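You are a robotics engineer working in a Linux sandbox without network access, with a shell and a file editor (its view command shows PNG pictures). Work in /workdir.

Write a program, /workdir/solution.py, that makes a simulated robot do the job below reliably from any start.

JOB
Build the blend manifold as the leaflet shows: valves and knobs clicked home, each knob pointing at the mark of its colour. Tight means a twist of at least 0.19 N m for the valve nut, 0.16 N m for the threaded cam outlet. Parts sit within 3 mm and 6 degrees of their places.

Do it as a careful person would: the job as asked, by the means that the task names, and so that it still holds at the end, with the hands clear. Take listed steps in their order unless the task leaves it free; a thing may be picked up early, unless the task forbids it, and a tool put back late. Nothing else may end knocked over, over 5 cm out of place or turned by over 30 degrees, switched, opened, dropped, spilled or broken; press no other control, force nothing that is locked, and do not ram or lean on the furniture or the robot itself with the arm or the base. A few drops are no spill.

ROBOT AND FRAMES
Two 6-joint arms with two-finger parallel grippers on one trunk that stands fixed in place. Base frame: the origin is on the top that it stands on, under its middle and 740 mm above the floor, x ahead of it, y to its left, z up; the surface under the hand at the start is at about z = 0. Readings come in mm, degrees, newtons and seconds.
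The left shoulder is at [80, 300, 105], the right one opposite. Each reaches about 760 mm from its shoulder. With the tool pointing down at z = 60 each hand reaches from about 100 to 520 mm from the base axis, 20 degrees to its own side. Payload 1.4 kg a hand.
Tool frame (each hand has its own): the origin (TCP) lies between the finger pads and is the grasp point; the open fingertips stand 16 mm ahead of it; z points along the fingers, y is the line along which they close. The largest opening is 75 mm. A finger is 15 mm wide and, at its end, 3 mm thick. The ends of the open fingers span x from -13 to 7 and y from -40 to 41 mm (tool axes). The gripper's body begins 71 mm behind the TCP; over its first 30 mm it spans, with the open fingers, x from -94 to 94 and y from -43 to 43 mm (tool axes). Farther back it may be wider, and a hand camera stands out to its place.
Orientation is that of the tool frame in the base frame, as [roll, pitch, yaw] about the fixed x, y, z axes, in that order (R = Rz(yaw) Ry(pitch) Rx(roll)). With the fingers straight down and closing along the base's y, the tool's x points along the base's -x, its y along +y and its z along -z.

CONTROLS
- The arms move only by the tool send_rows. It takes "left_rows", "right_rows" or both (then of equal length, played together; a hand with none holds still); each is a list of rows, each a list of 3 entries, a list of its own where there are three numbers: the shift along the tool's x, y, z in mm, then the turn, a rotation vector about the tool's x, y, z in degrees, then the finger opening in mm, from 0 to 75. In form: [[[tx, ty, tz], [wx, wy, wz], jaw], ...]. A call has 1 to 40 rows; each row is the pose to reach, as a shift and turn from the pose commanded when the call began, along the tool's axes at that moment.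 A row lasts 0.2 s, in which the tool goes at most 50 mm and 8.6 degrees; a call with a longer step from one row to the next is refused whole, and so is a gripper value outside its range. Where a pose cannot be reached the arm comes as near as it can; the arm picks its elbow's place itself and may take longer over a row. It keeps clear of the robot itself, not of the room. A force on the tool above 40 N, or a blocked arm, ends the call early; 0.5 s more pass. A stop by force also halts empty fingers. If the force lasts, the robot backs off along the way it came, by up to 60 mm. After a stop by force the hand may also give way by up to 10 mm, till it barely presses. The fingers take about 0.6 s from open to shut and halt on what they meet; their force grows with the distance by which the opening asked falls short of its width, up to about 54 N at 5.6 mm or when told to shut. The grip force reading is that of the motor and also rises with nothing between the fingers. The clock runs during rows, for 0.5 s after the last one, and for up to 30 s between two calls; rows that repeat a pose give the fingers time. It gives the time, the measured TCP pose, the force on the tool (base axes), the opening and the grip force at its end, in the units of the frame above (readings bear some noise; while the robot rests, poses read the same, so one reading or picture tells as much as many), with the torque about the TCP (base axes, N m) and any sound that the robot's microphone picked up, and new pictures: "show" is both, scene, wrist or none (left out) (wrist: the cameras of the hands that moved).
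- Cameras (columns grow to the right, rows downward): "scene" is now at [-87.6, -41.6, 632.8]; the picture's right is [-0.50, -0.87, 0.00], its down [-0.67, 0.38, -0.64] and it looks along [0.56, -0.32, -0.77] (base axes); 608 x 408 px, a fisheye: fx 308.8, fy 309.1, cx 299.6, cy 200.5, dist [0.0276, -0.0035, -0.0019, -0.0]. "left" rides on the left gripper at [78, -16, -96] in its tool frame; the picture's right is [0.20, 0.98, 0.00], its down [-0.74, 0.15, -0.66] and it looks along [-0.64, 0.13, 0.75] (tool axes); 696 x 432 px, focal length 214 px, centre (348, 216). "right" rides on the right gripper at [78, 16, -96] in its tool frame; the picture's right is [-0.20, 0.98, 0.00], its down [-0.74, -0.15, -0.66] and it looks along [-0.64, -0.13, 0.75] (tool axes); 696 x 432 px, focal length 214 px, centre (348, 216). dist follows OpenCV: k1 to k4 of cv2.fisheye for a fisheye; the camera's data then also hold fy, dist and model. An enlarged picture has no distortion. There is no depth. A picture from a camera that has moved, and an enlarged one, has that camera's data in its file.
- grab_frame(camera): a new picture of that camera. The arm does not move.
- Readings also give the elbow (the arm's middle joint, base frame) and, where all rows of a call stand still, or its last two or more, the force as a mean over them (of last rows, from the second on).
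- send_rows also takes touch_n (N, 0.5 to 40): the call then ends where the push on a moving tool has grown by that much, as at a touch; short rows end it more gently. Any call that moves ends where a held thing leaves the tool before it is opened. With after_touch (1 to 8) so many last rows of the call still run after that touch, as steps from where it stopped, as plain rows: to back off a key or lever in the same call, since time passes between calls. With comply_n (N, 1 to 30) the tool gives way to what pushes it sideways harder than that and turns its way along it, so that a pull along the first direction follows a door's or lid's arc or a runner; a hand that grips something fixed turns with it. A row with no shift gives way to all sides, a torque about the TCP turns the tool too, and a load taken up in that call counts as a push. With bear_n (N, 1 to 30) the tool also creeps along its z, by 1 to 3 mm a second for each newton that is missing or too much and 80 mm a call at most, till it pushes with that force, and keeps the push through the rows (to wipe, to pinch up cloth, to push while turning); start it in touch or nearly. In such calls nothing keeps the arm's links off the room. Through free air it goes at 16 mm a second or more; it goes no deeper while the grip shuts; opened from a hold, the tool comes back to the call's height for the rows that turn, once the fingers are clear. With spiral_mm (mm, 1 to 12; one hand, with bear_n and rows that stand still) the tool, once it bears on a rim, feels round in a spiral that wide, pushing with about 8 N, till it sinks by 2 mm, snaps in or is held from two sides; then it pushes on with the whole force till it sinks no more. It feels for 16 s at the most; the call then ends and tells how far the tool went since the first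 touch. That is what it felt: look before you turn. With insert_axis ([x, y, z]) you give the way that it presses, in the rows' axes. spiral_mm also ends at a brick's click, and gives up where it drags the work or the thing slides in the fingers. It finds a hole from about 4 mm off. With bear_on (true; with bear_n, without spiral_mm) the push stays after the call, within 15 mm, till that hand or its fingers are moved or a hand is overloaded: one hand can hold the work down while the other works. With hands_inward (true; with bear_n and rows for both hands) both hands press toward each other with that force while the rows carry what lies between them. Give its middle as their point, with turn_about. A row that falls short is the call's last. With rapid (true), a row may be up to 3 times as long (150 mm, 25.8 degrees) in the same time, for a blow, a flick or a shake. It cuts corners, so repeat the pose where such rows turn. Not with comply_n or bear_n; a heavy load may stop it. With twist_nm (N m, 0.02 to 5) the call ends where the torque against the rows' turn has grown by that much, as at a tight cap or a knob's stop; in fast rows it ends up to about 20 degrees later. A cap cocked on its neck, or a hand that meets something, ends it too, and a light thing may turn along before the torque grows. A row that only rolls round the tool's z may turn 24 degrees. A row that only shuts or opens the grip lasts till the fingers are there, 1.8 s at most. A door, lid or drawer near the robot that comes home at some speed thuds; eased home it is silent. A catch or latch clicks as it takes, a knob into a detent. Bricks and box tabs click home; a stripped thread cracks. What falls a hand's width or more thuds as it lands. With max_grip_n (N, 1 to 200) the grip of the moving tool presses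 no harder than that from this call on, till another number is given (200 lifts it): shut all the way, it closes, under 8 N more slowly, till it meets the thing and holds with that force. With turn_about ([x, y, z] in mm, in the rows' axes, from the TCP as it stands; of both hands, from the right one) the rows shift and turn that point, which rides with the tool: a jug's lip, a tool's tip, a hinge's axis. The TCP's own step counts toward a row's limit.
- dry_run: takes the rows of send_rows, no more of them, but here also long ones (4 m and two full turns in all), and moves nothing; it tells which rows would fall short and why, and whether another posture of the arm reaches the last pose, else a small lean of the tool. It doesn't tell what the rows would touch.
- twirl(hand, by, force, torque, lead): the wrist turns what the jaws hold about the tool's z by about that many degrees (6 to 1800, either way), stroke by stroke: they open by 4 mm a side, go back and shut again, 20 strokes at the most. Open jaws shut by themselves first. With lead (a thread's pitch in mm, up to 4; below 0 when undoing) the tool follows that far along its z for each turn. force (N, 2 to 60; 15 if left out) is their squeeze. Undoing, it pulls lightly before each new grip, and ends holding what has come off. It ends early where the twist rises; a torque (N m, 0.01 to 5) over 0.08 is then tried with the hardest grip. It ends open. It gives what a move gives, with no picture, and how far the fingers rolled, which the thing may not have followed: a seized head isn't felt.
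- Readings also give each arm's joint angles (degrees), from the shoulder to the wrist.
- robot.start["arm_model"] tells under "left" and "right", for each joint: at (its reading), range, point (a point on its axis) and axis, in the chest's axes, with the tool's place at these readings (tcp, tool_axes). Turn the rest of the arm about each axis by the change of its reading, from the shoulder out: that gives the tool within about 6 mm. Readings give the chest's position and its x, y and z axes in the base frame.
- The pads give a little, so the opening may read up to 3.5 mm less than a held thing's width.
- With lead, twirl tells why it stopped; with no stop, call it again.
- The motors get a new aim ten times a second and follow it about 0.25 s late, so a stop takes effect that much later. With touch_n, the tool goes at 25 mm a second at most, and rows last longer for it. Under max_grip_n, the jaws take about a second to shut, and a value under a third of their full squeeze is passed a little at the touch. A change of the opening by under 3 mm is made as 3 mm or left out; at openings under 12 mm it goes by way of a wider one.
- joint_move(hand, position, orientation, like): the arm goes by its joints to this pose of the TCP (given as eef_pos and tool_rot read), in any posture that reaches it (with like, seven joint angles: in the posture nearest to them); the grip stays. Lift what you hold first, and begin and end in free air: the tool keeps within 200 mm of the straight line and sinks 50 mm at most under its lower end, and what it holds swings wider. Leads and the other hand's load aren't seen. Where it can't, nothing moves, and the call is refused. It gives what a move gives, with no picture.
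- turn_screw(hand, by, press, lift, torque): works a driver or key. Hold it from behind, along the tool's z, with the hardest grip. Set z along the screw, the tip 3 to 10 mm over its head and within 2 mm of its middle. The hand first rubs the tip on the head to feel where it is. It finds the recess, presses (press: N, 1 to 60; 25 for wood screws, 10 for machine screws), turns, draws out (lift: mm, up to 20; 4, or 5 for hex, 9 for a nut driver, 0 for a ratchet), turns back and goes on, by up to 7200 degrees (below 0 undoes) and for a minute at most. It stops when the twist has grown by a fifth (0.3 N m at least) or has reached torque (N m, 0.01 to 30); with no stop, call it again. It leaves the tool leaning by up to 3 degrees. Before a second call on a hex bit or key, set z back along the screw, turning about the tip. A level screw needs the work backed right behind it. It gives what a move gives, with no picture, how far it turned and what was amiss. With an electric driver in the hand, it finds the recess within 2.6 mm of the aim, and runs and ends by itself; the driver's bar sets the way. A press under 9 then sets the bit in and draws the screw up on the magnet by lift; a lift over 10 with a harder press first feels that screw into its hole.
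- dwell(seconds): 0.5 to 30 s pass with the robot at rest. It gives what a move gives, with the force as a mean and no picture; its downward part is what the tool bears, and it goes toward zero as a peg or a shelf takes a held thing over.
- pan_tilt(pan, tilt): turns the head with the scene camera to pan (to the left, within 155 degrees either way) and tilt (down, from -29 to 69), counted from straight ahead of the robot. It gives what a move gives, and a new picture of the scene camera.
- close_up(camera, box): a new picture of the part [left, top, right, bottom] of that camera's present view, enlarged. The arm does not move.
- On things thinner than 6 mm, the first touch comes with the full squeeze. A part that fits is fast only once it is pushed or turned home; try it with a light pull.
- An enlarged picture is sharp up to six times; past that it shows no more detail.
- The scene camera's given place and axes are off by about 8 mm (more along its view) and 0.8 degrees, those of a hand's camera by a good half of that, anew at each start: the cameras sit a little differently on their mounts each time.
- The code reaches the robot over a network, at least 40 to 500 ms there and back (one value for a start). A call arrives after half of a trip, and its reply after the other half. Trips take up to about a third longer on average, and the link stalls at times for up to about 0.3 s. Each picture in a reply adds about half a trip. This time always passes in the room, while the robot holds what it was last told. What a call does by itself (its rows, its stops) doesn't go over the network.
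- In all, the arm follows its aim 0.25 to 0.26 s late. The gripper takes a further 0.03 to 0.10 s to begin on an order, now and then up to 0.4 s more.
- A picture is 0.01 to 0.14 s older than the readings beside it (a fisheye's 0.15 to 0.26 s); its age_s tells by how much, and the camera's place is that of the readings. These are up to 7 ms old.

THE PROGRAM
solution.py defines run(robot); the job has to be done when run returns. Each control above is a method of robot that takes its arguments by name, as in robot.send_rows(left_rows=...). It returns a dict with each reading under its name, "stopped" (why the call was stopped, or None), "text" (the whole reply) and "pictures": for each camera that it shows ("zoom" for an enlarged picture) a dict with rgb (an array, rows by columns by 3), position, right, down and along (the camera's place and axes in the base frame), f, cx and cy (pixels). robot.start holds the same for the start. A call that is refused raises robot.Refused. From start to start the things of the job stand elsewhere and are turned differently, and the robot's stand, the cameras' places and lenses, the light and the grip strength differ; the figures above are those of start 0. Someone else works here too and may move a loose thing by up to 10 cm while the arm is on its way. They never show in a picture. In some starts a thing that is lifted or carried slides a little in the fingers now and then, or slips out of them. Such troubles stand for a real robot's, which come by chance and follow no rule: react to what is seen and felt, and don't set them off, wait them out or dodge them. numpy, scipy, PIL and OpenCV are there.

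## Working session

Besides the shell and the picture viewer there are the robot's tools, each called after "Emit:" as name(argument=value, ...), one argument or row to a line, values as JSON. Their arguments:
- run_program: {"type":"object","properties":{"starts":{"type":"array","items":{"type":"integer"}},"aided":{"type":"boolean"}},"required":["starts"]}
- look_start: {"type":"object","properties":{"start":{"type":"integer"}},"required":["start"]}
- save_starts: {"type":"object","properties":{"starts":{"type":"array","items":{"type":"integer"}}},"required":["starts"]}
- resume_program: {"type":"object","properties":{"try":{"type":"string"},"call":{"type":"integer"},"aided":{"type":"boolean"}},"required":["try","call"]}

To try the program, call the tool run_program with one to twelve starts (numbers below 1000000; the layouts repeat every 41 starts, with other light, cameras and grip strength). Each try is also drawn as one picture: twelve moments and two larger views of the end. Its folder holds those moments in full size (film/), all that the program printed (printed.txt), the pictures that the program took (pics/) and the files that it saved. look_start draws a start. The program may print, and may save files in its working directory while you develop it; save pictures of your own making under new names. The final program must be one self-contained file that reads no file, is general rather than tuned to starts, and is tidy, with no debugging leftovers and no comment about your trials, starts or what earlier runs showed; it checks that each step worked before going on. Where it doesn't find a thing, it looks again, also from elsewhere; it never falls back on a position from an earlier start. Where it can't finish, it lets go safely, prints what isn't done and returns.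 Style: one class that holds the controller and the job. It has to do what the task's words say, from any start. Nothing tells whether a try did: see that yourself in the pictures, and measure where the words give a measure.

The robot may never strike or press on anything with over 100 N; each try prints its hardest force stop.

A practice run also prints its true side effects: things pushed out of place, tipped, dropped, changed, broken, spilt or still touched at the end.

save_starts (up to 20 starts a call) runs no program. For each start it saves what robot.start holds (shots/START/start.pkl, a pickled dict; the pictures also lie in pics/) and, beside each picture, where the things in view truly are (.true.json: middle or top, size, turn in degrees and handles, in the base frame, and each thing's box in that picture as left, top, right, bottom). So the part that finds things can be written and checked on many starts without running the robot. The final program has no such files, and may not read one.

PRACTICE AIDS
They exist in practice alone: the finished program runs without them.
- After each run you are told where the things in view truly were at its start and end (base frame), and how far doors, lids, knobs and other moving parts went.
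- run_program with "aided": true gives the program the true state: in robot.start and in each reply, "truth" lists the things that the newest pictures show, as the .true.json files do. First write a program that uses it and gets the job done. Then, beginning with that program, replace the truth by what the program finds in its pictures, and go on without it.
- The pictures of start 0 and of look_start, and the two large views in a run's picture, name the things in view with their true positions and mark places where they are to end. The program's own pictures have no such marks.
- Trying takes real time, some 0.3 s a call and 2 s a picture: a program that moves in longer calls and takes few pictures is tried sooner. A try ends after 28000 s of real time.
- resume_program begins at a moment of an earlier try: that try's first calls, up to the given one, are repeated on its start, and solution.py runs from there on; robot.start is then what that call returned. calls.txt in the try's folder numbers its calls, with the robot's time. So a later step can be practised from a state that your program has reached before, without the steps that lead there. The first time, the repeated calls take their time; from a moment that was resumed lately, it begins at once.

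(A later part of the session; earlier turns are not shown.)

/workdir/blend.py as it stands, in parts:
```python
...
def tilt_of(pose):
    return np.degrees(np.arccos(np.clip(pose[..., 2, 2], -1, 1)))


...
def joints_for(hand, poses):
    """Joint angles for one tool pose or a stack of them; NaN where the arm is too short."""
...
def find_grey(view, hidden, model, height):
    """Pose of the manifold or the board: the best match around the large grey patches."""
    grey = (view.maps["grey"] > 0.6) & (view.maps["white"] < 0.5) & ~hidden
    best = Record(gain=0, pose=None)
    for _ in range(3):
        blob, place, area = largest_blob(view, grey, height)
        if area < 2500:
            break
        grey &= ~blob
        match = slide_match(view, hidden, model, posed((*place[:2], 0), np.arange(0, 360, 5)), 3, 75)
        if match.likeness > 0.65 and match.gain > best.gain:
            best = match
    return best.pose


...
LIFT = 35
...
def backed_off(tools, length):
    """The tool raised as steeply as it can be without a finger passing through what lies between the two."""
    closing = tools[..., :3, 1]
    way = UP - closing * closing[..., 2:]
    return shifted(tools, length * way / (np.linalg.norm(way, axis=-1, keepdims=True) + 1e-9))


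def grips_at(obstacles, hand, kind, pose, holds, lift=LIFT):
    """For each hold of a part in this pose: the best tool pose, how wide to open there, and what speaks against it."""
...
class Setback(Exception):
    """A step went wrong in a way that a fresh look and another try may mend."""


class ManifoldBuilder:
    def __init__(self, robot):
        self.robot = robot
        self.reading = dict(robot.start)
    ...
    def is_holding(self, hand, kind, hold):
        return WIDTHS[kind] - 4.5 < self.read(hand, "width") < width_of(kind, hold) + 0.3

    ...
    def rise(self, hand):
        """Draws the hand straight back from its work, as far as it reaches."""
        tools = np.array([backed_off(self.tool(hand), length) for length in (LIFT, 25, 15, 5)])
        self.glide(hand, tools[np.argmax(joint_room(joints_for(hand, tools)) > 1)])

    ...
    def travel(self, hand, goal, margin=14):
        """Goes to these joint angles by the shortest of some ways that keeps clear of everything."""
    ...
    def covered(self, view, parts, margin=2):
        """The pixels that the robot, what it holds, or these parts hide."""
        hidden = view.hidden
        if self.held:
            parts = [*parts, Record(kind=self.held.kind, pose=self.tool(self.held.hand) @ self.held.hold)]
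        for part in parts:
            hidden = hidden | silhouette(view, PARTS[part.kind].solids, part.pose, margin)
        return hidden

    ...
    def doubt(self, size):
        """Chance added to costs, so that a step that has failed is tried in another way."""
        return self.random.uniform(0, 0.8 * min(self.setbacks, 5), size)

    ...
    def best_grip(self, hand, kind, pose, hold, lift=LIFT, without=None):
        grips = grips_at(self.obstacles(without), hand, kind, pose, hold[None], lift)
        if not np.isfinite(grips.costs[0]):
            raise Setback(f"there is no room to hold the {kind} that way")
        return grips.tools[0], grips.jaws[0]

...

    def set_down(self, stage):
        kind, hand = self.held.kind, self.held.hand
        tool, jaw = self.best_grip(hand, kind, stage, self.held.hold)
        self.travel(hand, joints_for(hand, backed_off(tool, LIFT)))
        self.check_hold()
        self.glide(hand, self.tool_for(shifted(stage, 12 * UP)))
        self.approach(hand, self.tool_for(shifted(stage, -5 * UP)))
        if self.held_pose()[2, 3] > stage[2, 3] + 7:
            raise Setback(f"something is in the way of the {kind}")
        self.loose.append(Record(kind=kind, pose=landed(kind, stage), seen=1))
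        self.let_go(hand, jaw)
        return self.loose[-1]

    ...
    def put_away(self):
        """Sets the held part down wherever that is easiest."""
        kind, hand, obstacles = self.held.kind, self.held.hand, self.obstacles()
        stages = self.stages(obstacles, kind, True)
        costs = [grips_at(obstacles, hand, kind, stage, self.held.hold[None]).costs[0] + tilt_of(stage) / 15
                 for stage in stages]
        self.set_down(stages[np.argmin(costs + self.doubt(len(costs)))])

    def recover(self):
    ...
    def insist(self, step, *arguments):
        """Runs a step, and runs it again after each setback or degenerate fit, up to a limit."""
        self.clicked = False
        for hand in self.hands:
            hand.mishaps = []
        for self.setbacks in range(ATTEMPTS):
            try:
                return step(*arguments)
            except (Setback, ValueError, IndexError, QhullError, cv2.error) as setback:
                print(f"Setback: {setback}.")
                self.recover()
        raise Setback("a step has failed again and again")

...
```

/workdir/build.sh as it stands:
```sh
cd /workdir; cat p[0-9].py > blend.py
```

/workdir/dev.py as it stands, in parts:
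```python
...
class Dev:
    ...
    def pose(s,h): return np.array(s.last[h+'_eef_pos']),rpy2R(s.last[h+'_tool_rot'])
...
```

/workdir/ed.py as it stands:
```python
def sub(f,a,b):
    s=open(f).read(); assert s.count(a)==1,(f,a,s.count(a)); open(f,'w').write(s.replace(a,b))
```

```bash
cd /workdir; sed -n 125,177p p4.py; grep -n "def doubt" -A5 p5.py; cat ed.py; cat devrun.py; cat stub_job.txt
```

```text
        choices += [(lean, 12, side * pointer)
                    for lean in range(-95, 96, 10) for side in (-1, 1) for pointer in (50, 80, 100, 130)]
    costs = [0.2 * (depth - 11) ** 2 + abs(np.sin(np.radians(pointer))) + (abs(pointer) > 90)
             + min(abs(lean), 60) / 30 * (kind not in FLANGES) for lean, depth, pointer in choices]
    return np.array([hold_of(kind, *choice) for choice in choices]), np.array(costs)


def spins_of(kind):
    """The turns that leave a part looking the same."""
    spins = turned("z", [0] if kind in COLOURS else np.arange(0, 360, 15))
    if kind == "ball":
        spins = (spins[:, None] @ turned("y", np.arange(-48, 49, 12))).reshape(-1, 4, 4)
    return spins


def backed_off(tools, length):
    """The tool raised as steeply as it can be without a finger passing through what lies between the two."""
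    closing = tools[..., :3, 1]
    way = UP - closing * closing[..., 2:]
    return shifted(tools, length * way / (np.linalg.norm(way, axis=-1, keepdims=True) + 1e-9))


def grips_at(obstacles, hand, kind, pose, holds, lift=LIFT):
    """For each hold of a part in this pose: the best tool pose, how wide to open there, and what speaks against it."""
    tools = pose @ spins_of(kind) @ inverse(holds)[:, None]
    joints, tilts = joints_for(hand, tools), 180 - tilt_of(tools)
    reach = np.minimum(joint_room(joints), joint_room(joints_for(hand, backed_off(tools, lift))))
    slopes = np.degrees(np.arcsin(abs(tools[..., 2, 1]).clip(0, 1)))
    palms = carried(tools, np.array([-40, 0, -40]))
    from_shoulder = np.min([np.linalg.norm(palms - shoulder, axis=-1) for shoulder in SHOULDERS.values()], axis=0)
    costs = (14 - reach).clip(0) / 5 + (tilts / 35) ** 2 + slopes / 8 + (160 - from_shoulder).clip(0) / 8
    for posture in hand.mishaps:
        costs += 8 * (abs(joints - posture).max(-1) < 15)
    costs[(reach < 3) | (slopes > 35) | (tilts > 80)] = np.inf
    widths, jaws = width_of(kind, holds), np.zeros(costs.shape)
    for width in set(widths):
        for gap, allowance in ((0, -1), (4.5, -1), (9, 1.5)):
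            keep = np.isfinite(costs) & (widths == width)[:, None]
            room = room_for(obstacles, hand, joints[keep], width + 2 * gap)
            costs[keep] += np.where(room > allowance, (3 - room).clip(0) / 3, np.inf if allowance < 0 else 1.5)
            jaws[keep] = np.where(room > allowance, width + 2 * gap, jaws[keep])
    best = np.arange(len(holds)), np.argmin(costs, axis=1)
    return Record(tools=tools[best], jaws=jaws[best], costs=costs[best])


def lined_up(kind, pose, goal):
    """The pose at the goal that a part in this pose reaches with the least turn."""
    if kind in COLOURS:
        return goal
    axis = np.zeros(3) if kind == "ball" else np.cross(pose[:3, 2], goal[:3, 2])
    sine = np.linalg.norm(axis)
    turn = axis / (sine + 1e-12) * np.degrees(np.arctan2(sine, pose[:3, 2] @ goal[:3, 2]))
    return nudged(pose, np.r_[goal[:3, 3] - pose[:3, 3], turn])
374:    def doubt(self, size):
375-        """Chance added to costs, so that a step that has failed is tried in another way."""
376-        return self.random.uniform(0, 0.8 * min(self.setbacks, 5), size)
377-
378-    # ------------------------------------------------------------ calibration
379-
def sub(f,a,b):
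    s=open(f).read(); assert s.count(a)==1,(f,a,s.count(a)); open(f,'w').write(s.replace(a,b))
"""dev-only tracing wrapper round blend.py"""
import blend, numpy as np, cv2, time, pickle, traceback, os, functools, glob
from blend import *
np.set_printoptions(precision=1,suppress=True,linewidth=200)
class G: f=None; b=None; n=0; calls=0; depth=0; truth={}; t0=time.time(); fits=[]
def log(*a): print(f'{G.calls:4d}','  '*G.depth,*a,file=G.f,flush=True)
def P(T): return f'{T[:3,3].round(1)} t{tilt_of(T):.0f} h{heading_of(T[:3,2]) if 8<tilt_of(T)<172 else heading_of(T[:3,0]):.0f}'
def brief(x):
    if isinstance(x,np.ndarray): return P(x) if x.shape==(4,4) else str(x.round(1)) if x.size<8 else f'<{x.shape}>'
    if isinstance(x,Record) and hasattr(x,'root'): return x.name
    if isinstance(x,Record): return '{'+' '.join(f'{k}={brief(v)}' for k,v in vars(x).items() if k in('kind','pose','hand','cost','stage','name','hold'))+'}'
    if isinstance(x,float): return f'{x:.2f}'
    if isinstance(x,(list,tuple)): return '['+' '.join(map(brief,x[:4]))+']'
    return str(x)[:160]
def overlay(view,hidden,model,poses,solids,name):
    im=(np.clip((view.rgb/255.)**.7,0,1)*255).astype(np.uint8)[:,:,::-1].copy(); im[hidden]=(im[hidden]*.7+np.array([50,0,50])).astype(np.uint8)
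    for pose,col in zip(poses,((255,200,0),(0,0,255))):
        for u in project(view,carried(pose,outline(view,model,pose,solids)[0])): cv2.circle(im,tuple(int(np.clip(v+.5,-9999,9999)) for v in u),1,col,-1)
    cv2.putText(im,name,(4,16),0,.55,(0,255,255),1); cv2.imwrite(f'fits/{name.split()[0]}.jpg',im)
QUIET={'valve_at_plate','kinds_left','is_ball_on_plate','call','read','read_joints','true_joints','joints_to_ask','joints','tool','push','is_holding','send','run_joints','run_line','asked','obstacles','camera_pose','look','zoom','look_from_head','covered','clutter','level_at','viewpoints','doubt','sight','calibrate','take_turn','tool_costs','grip_costs','seat_pose','glide','shift','stages','__init__','held_pose','travel','manifold_sides','lookouts','ease','rise','tool_for','nearest_hand','twist','seat','best_grip','awkwardness','insist','sits_right','shut_on','approach','park','tuck','set_jaw','table_margin'}
def trace(name,fn):
    @functools.wraps(fn)
    def w(s,*a,**k):
        log(name,*map(brief,a)); G.depth+=1
        try: r=fn(s,*a,**k)
        except (ValueError,IndexError,RuntimeError,cv2.error) as e:
            log('VALUEERROR',traceback.format_exc()); raise
        except Setback as e:
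            if not getattr(e,'told',0): log('SETBACK',e); e.told=1
            raise
        finally: G.depth-=1
        if r is not None: log(' ->',brief(r))
        if name in('observe',): log('   loose',' '.join(f'{p.kind}{p.pose[:3,3].round().astype(int)}' for p in s.loose).replace('  ',' '))
        if name in('calibrate_arm',): log('   man',P(s.manifold),*[f'\n        {c.name} {np.array2string(c.errors.ravel(),precision=2)}' for c in s.cameras])
        return r
    return w
def install():
    if getattr(blend,'_traced',0): return
    blend._traced=1; B=ManifoldBuilder
    for n,fn in list(vars(B).items()):
        if callable(fn) and n not in QUIET: setattr(B,n,trace(n,fn))
    call=B.call
    def c(s,control,**k):
        G.calls+=1; r=call(s,control,**k)
        for t in r.get('truth') or []: G.truth[t['name'],tuple(t['centre'])]=t
        if control=='send_rows':
            h='left' if 'left_rows' in k else 'right'; H=s.hands[h=='right']; T=s.tool(H); known=('time_s','left_','right_','chest','head pan','left joints','right joints','truth','stopped','stops so')
            ex=[l[:90] for l in r['text'].split('\n') if l and not l.startswith(known)]
            log('.',h[0],len(k[h+'_rows']),{a:b for a,b in k.items() if 'rows' not in a} or '',T[:3,3].round(1),f't{180-tilt_of(T):.0f} r{s.read_joints(H)[5]:.0f}','F',r[h+'_contact_force'],'Tz',r[h+'_torque'][2],'w',r[h+'_width'],(r['stopped'] or '')[:70],ex or '')
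        return r
    B.call=c
    vp=blend.valve_at_plate
    def v(view,hidden,manifold):
        r=vp(view,hidden,manifold)
        if r: G.n+=1; name=f'{G.calls:04d}_{G.n}_valve at_plate'; overlay(view,hidden,PARTS['valve'],(r.pose,r.pose),True,name); log('AT_PLATE',name,view.owner.name,P(r.pose))
        return r
    blend.valve_at_plate=v
    fe=blend.fit_edges
    def f(view,hidden,model,pose,spread,reach=3,with_solids=True,pivot=None):
        r=fe(view,hidden,model,pose,spread,reach,with_solids,pivot)
        import sys; who=sys._getframe(1); who=who.f_back.f_back if 0 else who; who=who.f_back if who.f_code.co_name=='<genexpr>' else who; fr=who.f_code.co_name
        if fr=='<listcomp>': who=who.f_back; fr=who.f_code.co_name
        if fr=='valve_at_plate' or fr=='match_part' and who.f_locals['reach']>20: return r
        G.n+=1; kind=[k for k,m in PARTS.items() if m is model] or ['man' if model is MANIFOLD else 'other']
        name=f'{G.calls:04d}_{G.n}_{kind[0]} {fr} s{r.support:.2f}'; overlay(view,hidden,model,(pose,r.pose),with_solids,name)
        log('fit',name,'n',r.hits,P(r.pose),'d',(r.pose[:3,3]-pose[:3,3]).round(1),offset(inverse(pose)@r.pose)[3:].round(1)); return r
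    blend.fit_edges=f
def start(robot):
    G.f=open('log.txt','w'); G.calls=G.n=G.depth=0; G.truth={}; G.t0=time.time(); os.makedirs('fits',exist_ok=True); install()
    if robot.start['time_s']>0:
        d,G.calls=open('/workdir/resume.txt').read().split(); G.calls=int(G.calls)
        b=ManifoldBuilder.__new__(ManifoldBuilder); S=sorted((int(f.split('_')[-1][:-4]),f) for f in glob.glob(f'/workdir/runs/{d}/state_*.pkl')); c,f=[x for x in S if x[0]<=G.calls][-1]; load(b,f); b.robot=robot
        if c!=G.calls:
            b.reading.update(robot.start)
            for h in b.hands:
                h.aim=tool_pose(h,b.read_joints(h)); h.jaw=b.read(h,'width')
                if abs(b.read_joints(h)[0]-PARKED[0])>10: b.hand=h
        return b
    return ManifoldBuilder(robot)
def save(b,name): pickle.dump({k:v for k,v in vars(b).items() if k!='robot'},open(name,'wb'))
def load(b,name):
    vars(b).update(pickle.load(open(name,'rb')))
    for h in b.hands: h.mishaps=[]
    for c in b.cameras: c.palette=palette_of(c.lens)
    if not hasattr(b,'fallen'): b.fallen=set()
def job(robot,last=13):
    b=start(robot); blend.print=log
    try:
        if robot.start['time_s']==0: b.insist(b.prepare)
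        for n in range(len(b.seated),last):
            save(b,f'state_{n}_{G.calls}.pkl'); log('=== STEP',n,STEPS[n],'t',b.reading['time_s'],'real',round(time.time()-G.t0)); b.insist(b.attempt,n)
        save(b,f'state_{last}_{G.calls}.pkl'); b.park(b.hand); log('=== DONE real',round(time.time()-G.t0),'cpu',round(time.process_time()),'rss',__import__('resource').getrusage(0).ru_maxrss//1000)
        if last==13: b.look_from_head(b.manifold[:3,3],190)
    except Exception: log('=== FAILED',traceback.format_exc())
import os; os.environ["OPENBLAS_NUM_THREADS"]="1"
import sys; sys.path.insert(0,'/workdir')
from devrun import *
def run(robot): job(robot,13)
```

```bash
cd /workdir; mkdir -p bak13; cp p?.py bak13/; python - <<'E'
from ed import sub
sub('p6.py','''        """Sets the held part down wherever that is easiest."""
        kind, hand, obstacles = self.held.kind, self.held.hand, self.obstacles()
        stages = self.stages(obstacles, kind, True)
        costs = [grips_at(obstacles, hand, kind, stage, self.held.hold[None]).costs[0] + tilt_of(stage) / 15
                 for stage in stages]
        self.set_down(stages[np.argmin(costs + self.doubt(len(costs)))])
''','''        """Sets the held part down wherever that is easiest or, if that fails, on the next best spot."""
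        kind, hand, obstacles = self.held.kind, self.held.hand, self.obstacles()
        stages = np.array(self.stages(obstacles, kind, True))
        costs = tilt_of(stages) / 15 + self.doubt(len(stages))
        costs += [grips_at(obstacles, hand, kind, stage, self.held.hold[None]).costs[0] for stage in stages]
        for _ in range(4):
            if self.held and self.is_holding(**vars(self.held)):
                stage = stages[np.argmin(costs)]
                costs += 50 * (np.linalg.norm(stages[:, :2, 3] - stage[:2, 3], axis=1) < 60)
                with suppress(Setback):
                    self.rise(hand)
                    self.set_down(stage)
''')
sub('p6.py','''        for _ in range(3):
            if self.held and self.is_holding(**vars(self.held)):
                with suppress(Setback):
                    self.rise(hand)
                    self.put_away()
        self.held = None
''','''        if self.held:
            self.put_away()
        self.held = None
''')
sub('p6.py','''    def set_down(self, stage):
        kind, hand = self.held.kind, self.held.hand
        tool, jaw = self.best_grip(hand, kind, stage, self.held.hold)
        self.travel(hand, joints_for(hand, backed_off(tool, LIFT)))
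''','''    def set_down(self, stage):
        """Sets the held part down in this pose. A posture to which the hand does not get is noted."""
        kind, hand = self.held.kind, self.held.hand
        tool, jaw = self.best_grip(hand, kind, stage, self.held.hold)
        hand.mishaps.append(joints_for(hand, tool))
        self.travel(hand, joints_for(hand, backed_off(tool, LIFT)))
        hand.mishaps.pop()
''')
E
sh build.sh; awk 'length>120' blend.py; grep -n "def tilt_of" -A3 p1.py; grep -n "SETBACK\|=== STEP" runs/080_start287/log.txt | cut -c1-150 | head -30; ls runs/080_start287 | grep state
```

```text
72:def tilt_of(pose):
73-    return np.degrees(np.arccos(np.clip(pose[..., 2, 2], -1, 1)))
74-
75-
188:  93  === STEP 0 ('ball', 112.5) t 181.0 real 178
245: 116  === STEP 1 ('ball', 37.5) t 226.0 real 215
302: 139  === STEP 2 ('ball', -37.5) t 262.0 real 243
357: 161  === STEP 3 ('valve', 112.5) t 297.5 real 270
459: 201  === STEP 4 ('valve', 37.5) t 371.5 real 339
541: 238        SETBACK there is no clear way
547: 239        SETBACK there is no clear way
551: 240        SETBACK there is no clear way
555: 241        SETBACK there is no clear way
686: 308  === STEP 5 ('valve', -37.5) t 589.8 real 545
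801: 363  === STEP 6 ('nut', 112.5) t 702.7 real 634
953: 456  === STEP 7 ('nut', 37.5) t 895.7 real 780
1106: 550  === STEP 8 ('nut', -37.5) t 1088.7 real 927
1259: 644  === STEP 9 ('blue', 112.5) t 1279.4 real 1112
1325: 673  === STEP 10 ('yellow', 37.5) t 1327.9 real 1153
1393: 704  === STEP 11 ('green', -37.5) t 1381.3 real 1201
1460: 734  === STEP 12 ('outlet', -110.2) t 1428.5 real 1236
state_0_93.pkl
state_10_673.pkl
state_11_704.pkl
state_12_734.pkl
state_13_877.pkl
state_1_116.pkl
state_2_139.pkl
state_3_161.pkl
state_4_201.pkl
state_5_308.pkl
state_6_363.pkl
state_7_456.pkl
state_8_550.pkl
state_9_644.pkl
```

```bash
cd /workdir; sed -n 520,560p runs/080_start287/log.txt | cut -c1-190; grep -B8 -A10 "fell short" runs/081_start300/log.txt | cut -c1-190 | head -50
```

```text
 230           loose nut[ 241 -502  9] blue[ 276 -703  9] yellow[ 190 -422  9] green[ 338 -528  10] nut[ 336 -435  9] nut[ 421 -327  9] valve[297 76 23] outlet[388 206 14] valve[374  0 11] v
 231        fit 0231_92_valve match_part s0.97 n 120 [403.7 112.1  16. ] t71 h-148 d [-0.9 -0.6  2. ] [ -2.  -19.1   0.1]
 231        fit 0231_93_valve match_part s0.36 n 44 [403.1 111.4  11.8] t108 h-146 d [-1.7 -0.8  0.3] [-4.1 -1.7  0.2]
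 231        fit 0231_94_valve match_part s0.97 n 120 [403.3 111.9  16.8] t70 h-148 d [-0.4 -0.4  0.8] [-1.9 -1.5  1.4]
 231       -> {kind=valve pose=[403.3 111.9  16.8] t70 h-148}
 231      plan {kind=valve pose=[403.3 111.9  16.8] t70 h-148} 37.50
 231       -> {hand=right hold=[-3.5 -0.  15.2] t140 h-0 stage=[130.  -90.   22.5] t0 h0 cost=8.16}
 231      pick {kind=valve pose=[403.3 111.9  16.8] t70 h-148} right [-3.5 -0.  15.2] t140 h-0
 232        . r 10  [395.7 107.   63.9] t30 r16 F [-2.1, -4.1, -0.4] Tz -0.01 w 35.5  
 232        last_look {kind=valve pose=[403.3 111.9  16.8] t70 h-148} right [{kind=nut pose=[ 240.8 -502.3    9.4] t0 h0} {kind=blue pose=[ 276.2 -702.8    9.3] t0 h-20} {kind=yellow pose=[ 
 233          fit 0233_95_valve last_look s0.91 n 89 [403.  110.5  16.6] t71 h-148 d [0.7 0.3 0.3] [ 0.2  0.6 -0.1]
 233          fit 0233_96_valve last_look s0.91 n 89 [403.1 110.5  16.6] t71 h-148 d [-0.3 -1.4 -0.2] [ 0.2  0.6 -0.1]
 233         -> [-0.4 -1.4 -0.2]
 233        settle right [393.9 104.8  43.9] t150 h32
 234          . r 3  [393.7 104.4  43.9] t30 r16 F [1.5, 3.0, 0.5] Tz 0.03 w 35.5  
 235        . r 10 {'touch_n': 7} [394.4 104.5  29.9] t30 r16 F [-1.0, 0.5, 0.6] Tz 0.02 w 35.5  
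 236        . r 3 {'max_grip_n': 200} [394.9 104.2  28.3] t30 r16 F [0.4, 2.1, 2.6] Tz 0.02 w 16.3  
 237        . r 4  [396.2 103.8  60.7] t30 r16 F [-0.6, 0.0, -2.4] Tz 0.02 w 16.3  
 237        check_hold
 238          fit 0238_97_valve check_hold s0.89 n 56 [ -8.5   0.1 -16.1] t2 h180 d [-0.5  0.1 -1.1] [-0.7  1.7 -0. ]
 238      set_down [130.  -90.   22.5] t0 h0
 238        SETBACK there is no clear way
 238  Setback: there is no clear way.
 238  recover
 239    . r 4  [396.3 103.6  96.7] t30 r16 F [-2.6, -3.1, -1.7] Tz -0.01 w 16.3  
 239    put_away
 239      set_down [140.  -80.   22.5] t0 h0
 239        SETBACK there is no clear way
 240    . r 4  [396.5 103.  132.7] t30 r16 F [-2.2, -3.3, -2.5] Tz 0.0 w 16.3  
 240    put_away
 240      set_down [130.  -90.   22.5] t0 h0
 240        SETBACK there is no clear way
 241    . r 4  [396.3 103.2 159.3] t31 r16 F [-3.8, -3.4, -3.2] Tz 0.0 w 16.3  
 241    put_away
 241      set_down [ 120.  -100.    22.5] t0 h0
 241        SETBACK there is no clear way
 242    . r 3  [395.5 102.1 156. ] t30 r16 F [1.7, 4.0, 2.7] Tz -0.02 w 26.4  ['heard: thud']
 242  attempt 4
 242    examine valve 37.50
 242      go_and_look right [ 297.7 -165.3   70. ] 50
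 243        . r 12  [ 273.4 -193.6  121.3] t25 r36 F [-0.3, -1.5, 0.0] Tz 0.06 w 26.4  
 240          . r 3  [309.3 236.5  40.7] t51 r-20 F [0.3, -0.2, 2.1] Tz -0.03 w 35.4  
 241        . r 10 {'touch_n': 7} [309.4 238.1  25.1] t51 r-20 F [-0.4, 0.7, 1.1] Tz -0.01 w 35.4  
 242        . r 3 {'max_grip_n': 200} [310.7 238.2  24.8] t51 r-20 F [-1.8, -3.4, 0.7] Tz 0.01 w 16.3  
 243        . r 4  [311.3 238.6  55.8] t51 r-20 F [-0.1, 0.4, -1.7] Tz 0.0 w 16.3  
 243        check_hold
 244          fit 0244_94_valve check_hold s0.63 n 44 [ -4.    0.2 -14.4] t2 h-180 d [-0.3  0.2  0.5] [1.  1.3 0. ]
 244      insert 37.50
 245        . r 16  [ 301.3 -155.4  183.2] t20 r-83 F [0.2, 1.6, 0.8] Tz 0.0 w 16.3  ['right hand out of reach, approached as far as the arm can: row 13 (row 13: joint 4 at its ']
 245        SETBACK a move was stopped: the arm fell short
 245  Setback: a move was stopped: the arm fell short.
 245  recover
 246    . r 2  [ 301.8 -156.7  184.6] t20 r-83 F [-0.2, -1.5, -0.6] Tz 0.0 w 16.3  ['right hand out of reach, approached as far as the arm can: row 1 (row 1: joint 4 at its en']
 246    put_away
 246      set_down [280.   40.   22.5] t0 h0
 247        . r 8  [273.4  39.3  72. ] t21 r-77 F [-1.5, -2.7, -1.1] Tz -0.02 w 16.3  
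 247        check_hold
 248          fit 0248_95_valve check_hold s0.81 n 54 [ -4.4   0.3 -13.6] t1 h-180 d [-0.1  0.1  0.7] [-0.5 -0.  -0. ]
 249        . r 4  [277.4  42.1  45.5] t21 r-77 F [1.3, 2.0, -0.3] Tz -0.03 w 16.3  
 250        . r 9 {'touch_n': 7} [279.2  41.5  37. ] t23 r-77 F [-0.3, -2.2, -0.2] Tz -0.04 w 16.3 stopped in row 9 (right hand): the force on the tool changed by as muc 
 251        . r 5 {'touch_n': 12} [278.5  42.4  36.4] t22 r-77 F [-0.7, -1.8, 5.6] Tz 0.04 w 16.3  
```

```bash
cd /workdir; python - <<'E'
from ed import sub
sub('p5.py','''    """A step went wrong in a way that a fresh look and another try may mend."""

''','''    """A step went wrong in a way that a fresh look and another try may mend."""


MENDABLE = (Setback, ValueError, IndexError, QhullError, cv2.error)  # the last four come from degenerate fits

''')
sub('p6.py','''            except (Setback, ValueError, IndexError, QhullError, cv2.error) as setback:''','''            except MENDABLE as setback:''')
sub('p6.py','''        """Runs a step, and runs it again after each setback or degenerate fit, up to a limit."""''','''        """Runs a step, and runs it again after each setback, up to a limit."""''')
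sub('p6.py','''                with suppress(Setback):
                    self.rise(hand)
                    self.set_down(stage)''','''                with suppress(*MENDABLE):
                    self.rise(hand)
                    self.set_down(stage)''')
E
sh build.sh; awk 'length>120' blend.py; grep -n "MENDABLE" -B4 -A4 p5.py | head -20; python -c "import blend"; echo "080_start287 201" > resume.txt; sed 's/job(robot,13)/job(robot,5)/' stub_job.txt > solution.py; cat solution.py
```

```text
12-class Setback(Exception):
13-    """A step went wrong in a way that a fresh look and another try may mend."""
14-
15-
16:MENDABLE = (Setback, ValueError, IndexError, QhullError, cv2.error)  # the last four come from degenerate fits
17-
18-
19-class ManifoldBuilder:
20-    def __init__(self, robot):
import os; os.environ["OPENBLAS_NUM_THREADS"]="1"
import sys; sys.path.insert(0,'/workdir')
from devrun import *
def run(robot): job(robot,5)
```

Emit:
resume_program(
  try="080_start287",
  call=201,
)

```text
start 287: the program ran to its end; ended at 586 s after 108 calls; force stops 0; side effects: none; picture: runs/082_start287/film.png
truly, at the start (base frame, mm): check ball middle [476.0, 63.0, 8.0], turned -139.0 degrees; metering valve middle [304.0, 201.0, 14.0], turned 130.0 degrees; valve nut middle [337.0, -437.0, 9.0], turned 37.0 degrees; blue knob middle [281.0, -708.0, 10.0], turned 76.0 degrees; metering valve middle [411.0, 132.0, 14.0], turned -174.0 degrees; valve nut middle [423.0, -329.0, 9.0], turned 15.0 degrees; yellow knob middle [194.0, -427.0, 10.0], turned 56.0 degrees; metering valve middle [301.0, 74.0, 23.0], turned -61.0 degrees; valve nut middle [242.0, -505.0, 9.0], turned -99.0 degrees; green knob middle [340.0, -527.0, 10.0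], turned 165.0 degrees; threaded cam outlet middle [391.0, 203.0, 14.0], turned 97.0 degrees; manifold parts board middle [253.0, 111.0, 9.0], turned -95.0 degrees; leaflet middle [581.0, -203.0, 133.0], turned -90.0 degrees
truly, at the end (base frame, mm): metering valve middle [300.0, -167.0, 70.0], turned 22.0 degrees; valve nut middle [337.0, -437.0, 9.0], turned 37.0 degrees; blue knob middle [281.0, -708.0, 10.0], turned 76.0 degrees; metering valve middle [300.0, -92.0, 70.0], turned 171.0 degrees; valve nut middle [423.0, -329.0, 9.0], turned 15.0 degrees; yellow knob middle [194.0, -427.0, 10.0], turned 56.0 degrees; metering valve middle [292.0, 17.0, 12.0], turned 105.0 degrees; valve nut middle [242.0, -505.0, 9.0], turned -99.0 degrees; green knob middle [340.0, -527.0, 10.0], turned 165.0 degrees; threaded cam outlet middle [391.0, 203.0, 14.0], turned 97.0 degrees
```

```bash
cd /workdir; grep -n "SETBACK\|=== \|set_down\|put_away\|thud\|VALUEERROR" runs/082_start287/log.txt | cut -c1-170 | head -30
```

```text
1: 201  === STEP 4 ('valve', 37.5) t 371.5 real 0
39: 216      set_down [410. 100.  16.] t72 h-135
82: 238      set_down [130.  -90.   22.5] t0 h0
83: 238        SETBACK there is no clear way
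86: 238    put_away
88: 239      set_down [ 130.  -640.    22.5] t0 h0
202: 309  === DONE real 173 cpu 16 rss 240
```

```bash
cd /workdir; sed -n 82,202p runs/082_start287/log.txt | grep -v "fit \|   \. [rl] \|loose" | cut -c1-170 | head -60
```

```text
 238      set_down [130.  -90.   22.5] t0 h0
 238        SETBACK there is no clear way
 238  Setback: there is no clear way.
 238  recover
 238    put_away
 239      set_down [ 130.  -640.    22.5] t0 h0
 241        check_hold
 244        let_go right 35.40
 246       -> {kind=valve pose=[ 130.  -640.    22.5] t0 h0}
 248  attempt 4
 248    examine valve 37.50
 248      go_and_look right [ 297.7 -165.3   70. ] 50
 249      find_seat right 37.50
 250       -> [{} [ 298.  -202.9   -0.1] t0 h0]
 251    bring valve 37.50 None
 251      survey
 256        observe {}
 258        observe {}
 260        observe {}
 262        observe {}
 264        observe {}
 266        observe {}
 268        observe {}
 268      candidates valve
 268       -> [{kind=valve pose=[289.9  18.4  11.5] t111 h21} {kind=valve pose=[ 133.1 -638.7   22.3] t0 h0}]
 268      plan {kind=valve pose=[ 133.1 -638.7   22.3] t0 h0} 37.50
 268       -> {hand=right hold=[-0.7 -0.  14.9] t170 h-0 stage=None cost=0.40}
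 268      inspect {kind=valve pose=[ 133.1 -638.7   22.3] t0 h0} right
 268        go_and_look right [ 133.1 -638.7   22.3] 20
 271        observe {}
 271          sight_board {}
 272       -> {kind=valve pose=[ 131.6 -640.2   23.6] t0 h0}
 272      plan {kind=valve pose=[ 131.6 -640.2   23.6] t0 h0} 37.50
 272       -> {hand=right hold=[ 0.7 -0.  15.1] t170 h-180 stage=None cost=0.27}
 272      pick {kind=valve pose=[ 131.6 -640.2   23.6] t0 h0} right [ 0.7 -0.  15.1] t170 h-180
 274        last_look {kind=valve pose=[ 131.6 -640.2   23.6] t0 h0} right [{kind=outlet pose=[388.1 204.   14.3] t97 h8} {kind=valve pose=[289.9  18.4  11.5] t111 h21} {
 275         -> [ 0.9 -0.5 -0.7]
 275        settle right [ 134.4 -640.7   53.9] t170 h180
 280        check_hold
 281      insert 37.50
 283        lower_onto_seat 37.50 1.80
 283          check_hold
 284          find_seat right 37.50
 285           -> [{} [ 297.6 -202.9   -0.7] t0 h0]
 285          settle right [ 297.8 -165.7  106.5] t171 h2
 286          settle right [ 297.8 -165.7  106.5] t171 h2 0.60
 293          press right {}
 300           -> True
 300         -> True
 300        let_go right 35.40
 303    examine valve 37.50
 303      go_and_look right [ 297.7 -165.3   70. ] 50
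 304      find_seat right 37.50
 305       -> [{} [ 297.6 -203.3   -0.2] t0 h0]
 306     -> {kind=valve pose=[ 297.4 -165.2   69.9] t1 h178}
 307  . r 7  [ 222.7 -137.5  205. ] t15 r-2 F [1.2, 0.1, 0.3] Tz -0.01 w 35.4  
 308  . r 23  [ -50.  -508.8  204.5] t15 r-2 F [0.5, 0.0, 0.2] Tz -0.01 w 35.4  
 309  . r 10  [-282.1 -589.1  183.6] t20 r-2 F [3.8, 4.0, -2.9] Tz -0.02 w 35.4  
 309  === DONE real 173 cpu 16 rss 240
```

```bash
cd /workdir; sh build.sh; awk 'length>120' blend.py; cp blend.py solution.py; python -c "import solution; print('ok')"; python -m pyflakes solution.py 2>/dev/null | head; grep -n "open(\|pickle\|truth\|import " solution.py; sed -n 1,25p solution.py
```

```text
ok
6:from contextlib import suppress
7:from functools import lru_cache
8:from types import SimpleNamespace as Record
10:import cv2
11:import numpy as np
12:from scipy.optimize import approx_fprime
13:from scipy.spatial import ConvexHull, QhullError
14:from scipy.spatial.transform import Rotation
"""Builds the blend manifold: check balls, valves, nuts, knobs and the outlet.

Lengths are in mm, angles in degrees, poses are 4 x 4 matrices in the base frame.
Things are found by fitting their shapes to pictures. The arms are calibrated on the manifold and the board.
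"""
from contextlib import suppress
from functools import lru_cache
from types import SimpleNamespace as Record

import cv2
import numpy as np
from scipy.optimize import approx_fprime
from scipy.spatial import ConvexHull, QhullError
from scipy.spatial.transform import Rotation

# ---------------------------------------------------------------- geometry

UP = np.array([0.0, 0.0, 1.0])


def frame(place=(0, 0, 0), turn=(0, 0, 0)):
    """The pose with this origin and rotation vector."""
    pose = np.eye(4)
    pose[:3, :3] = cv2.Rodrigues(np.radians(np.array(turn, float)))[0]
    pose[:3, 3] = place
```

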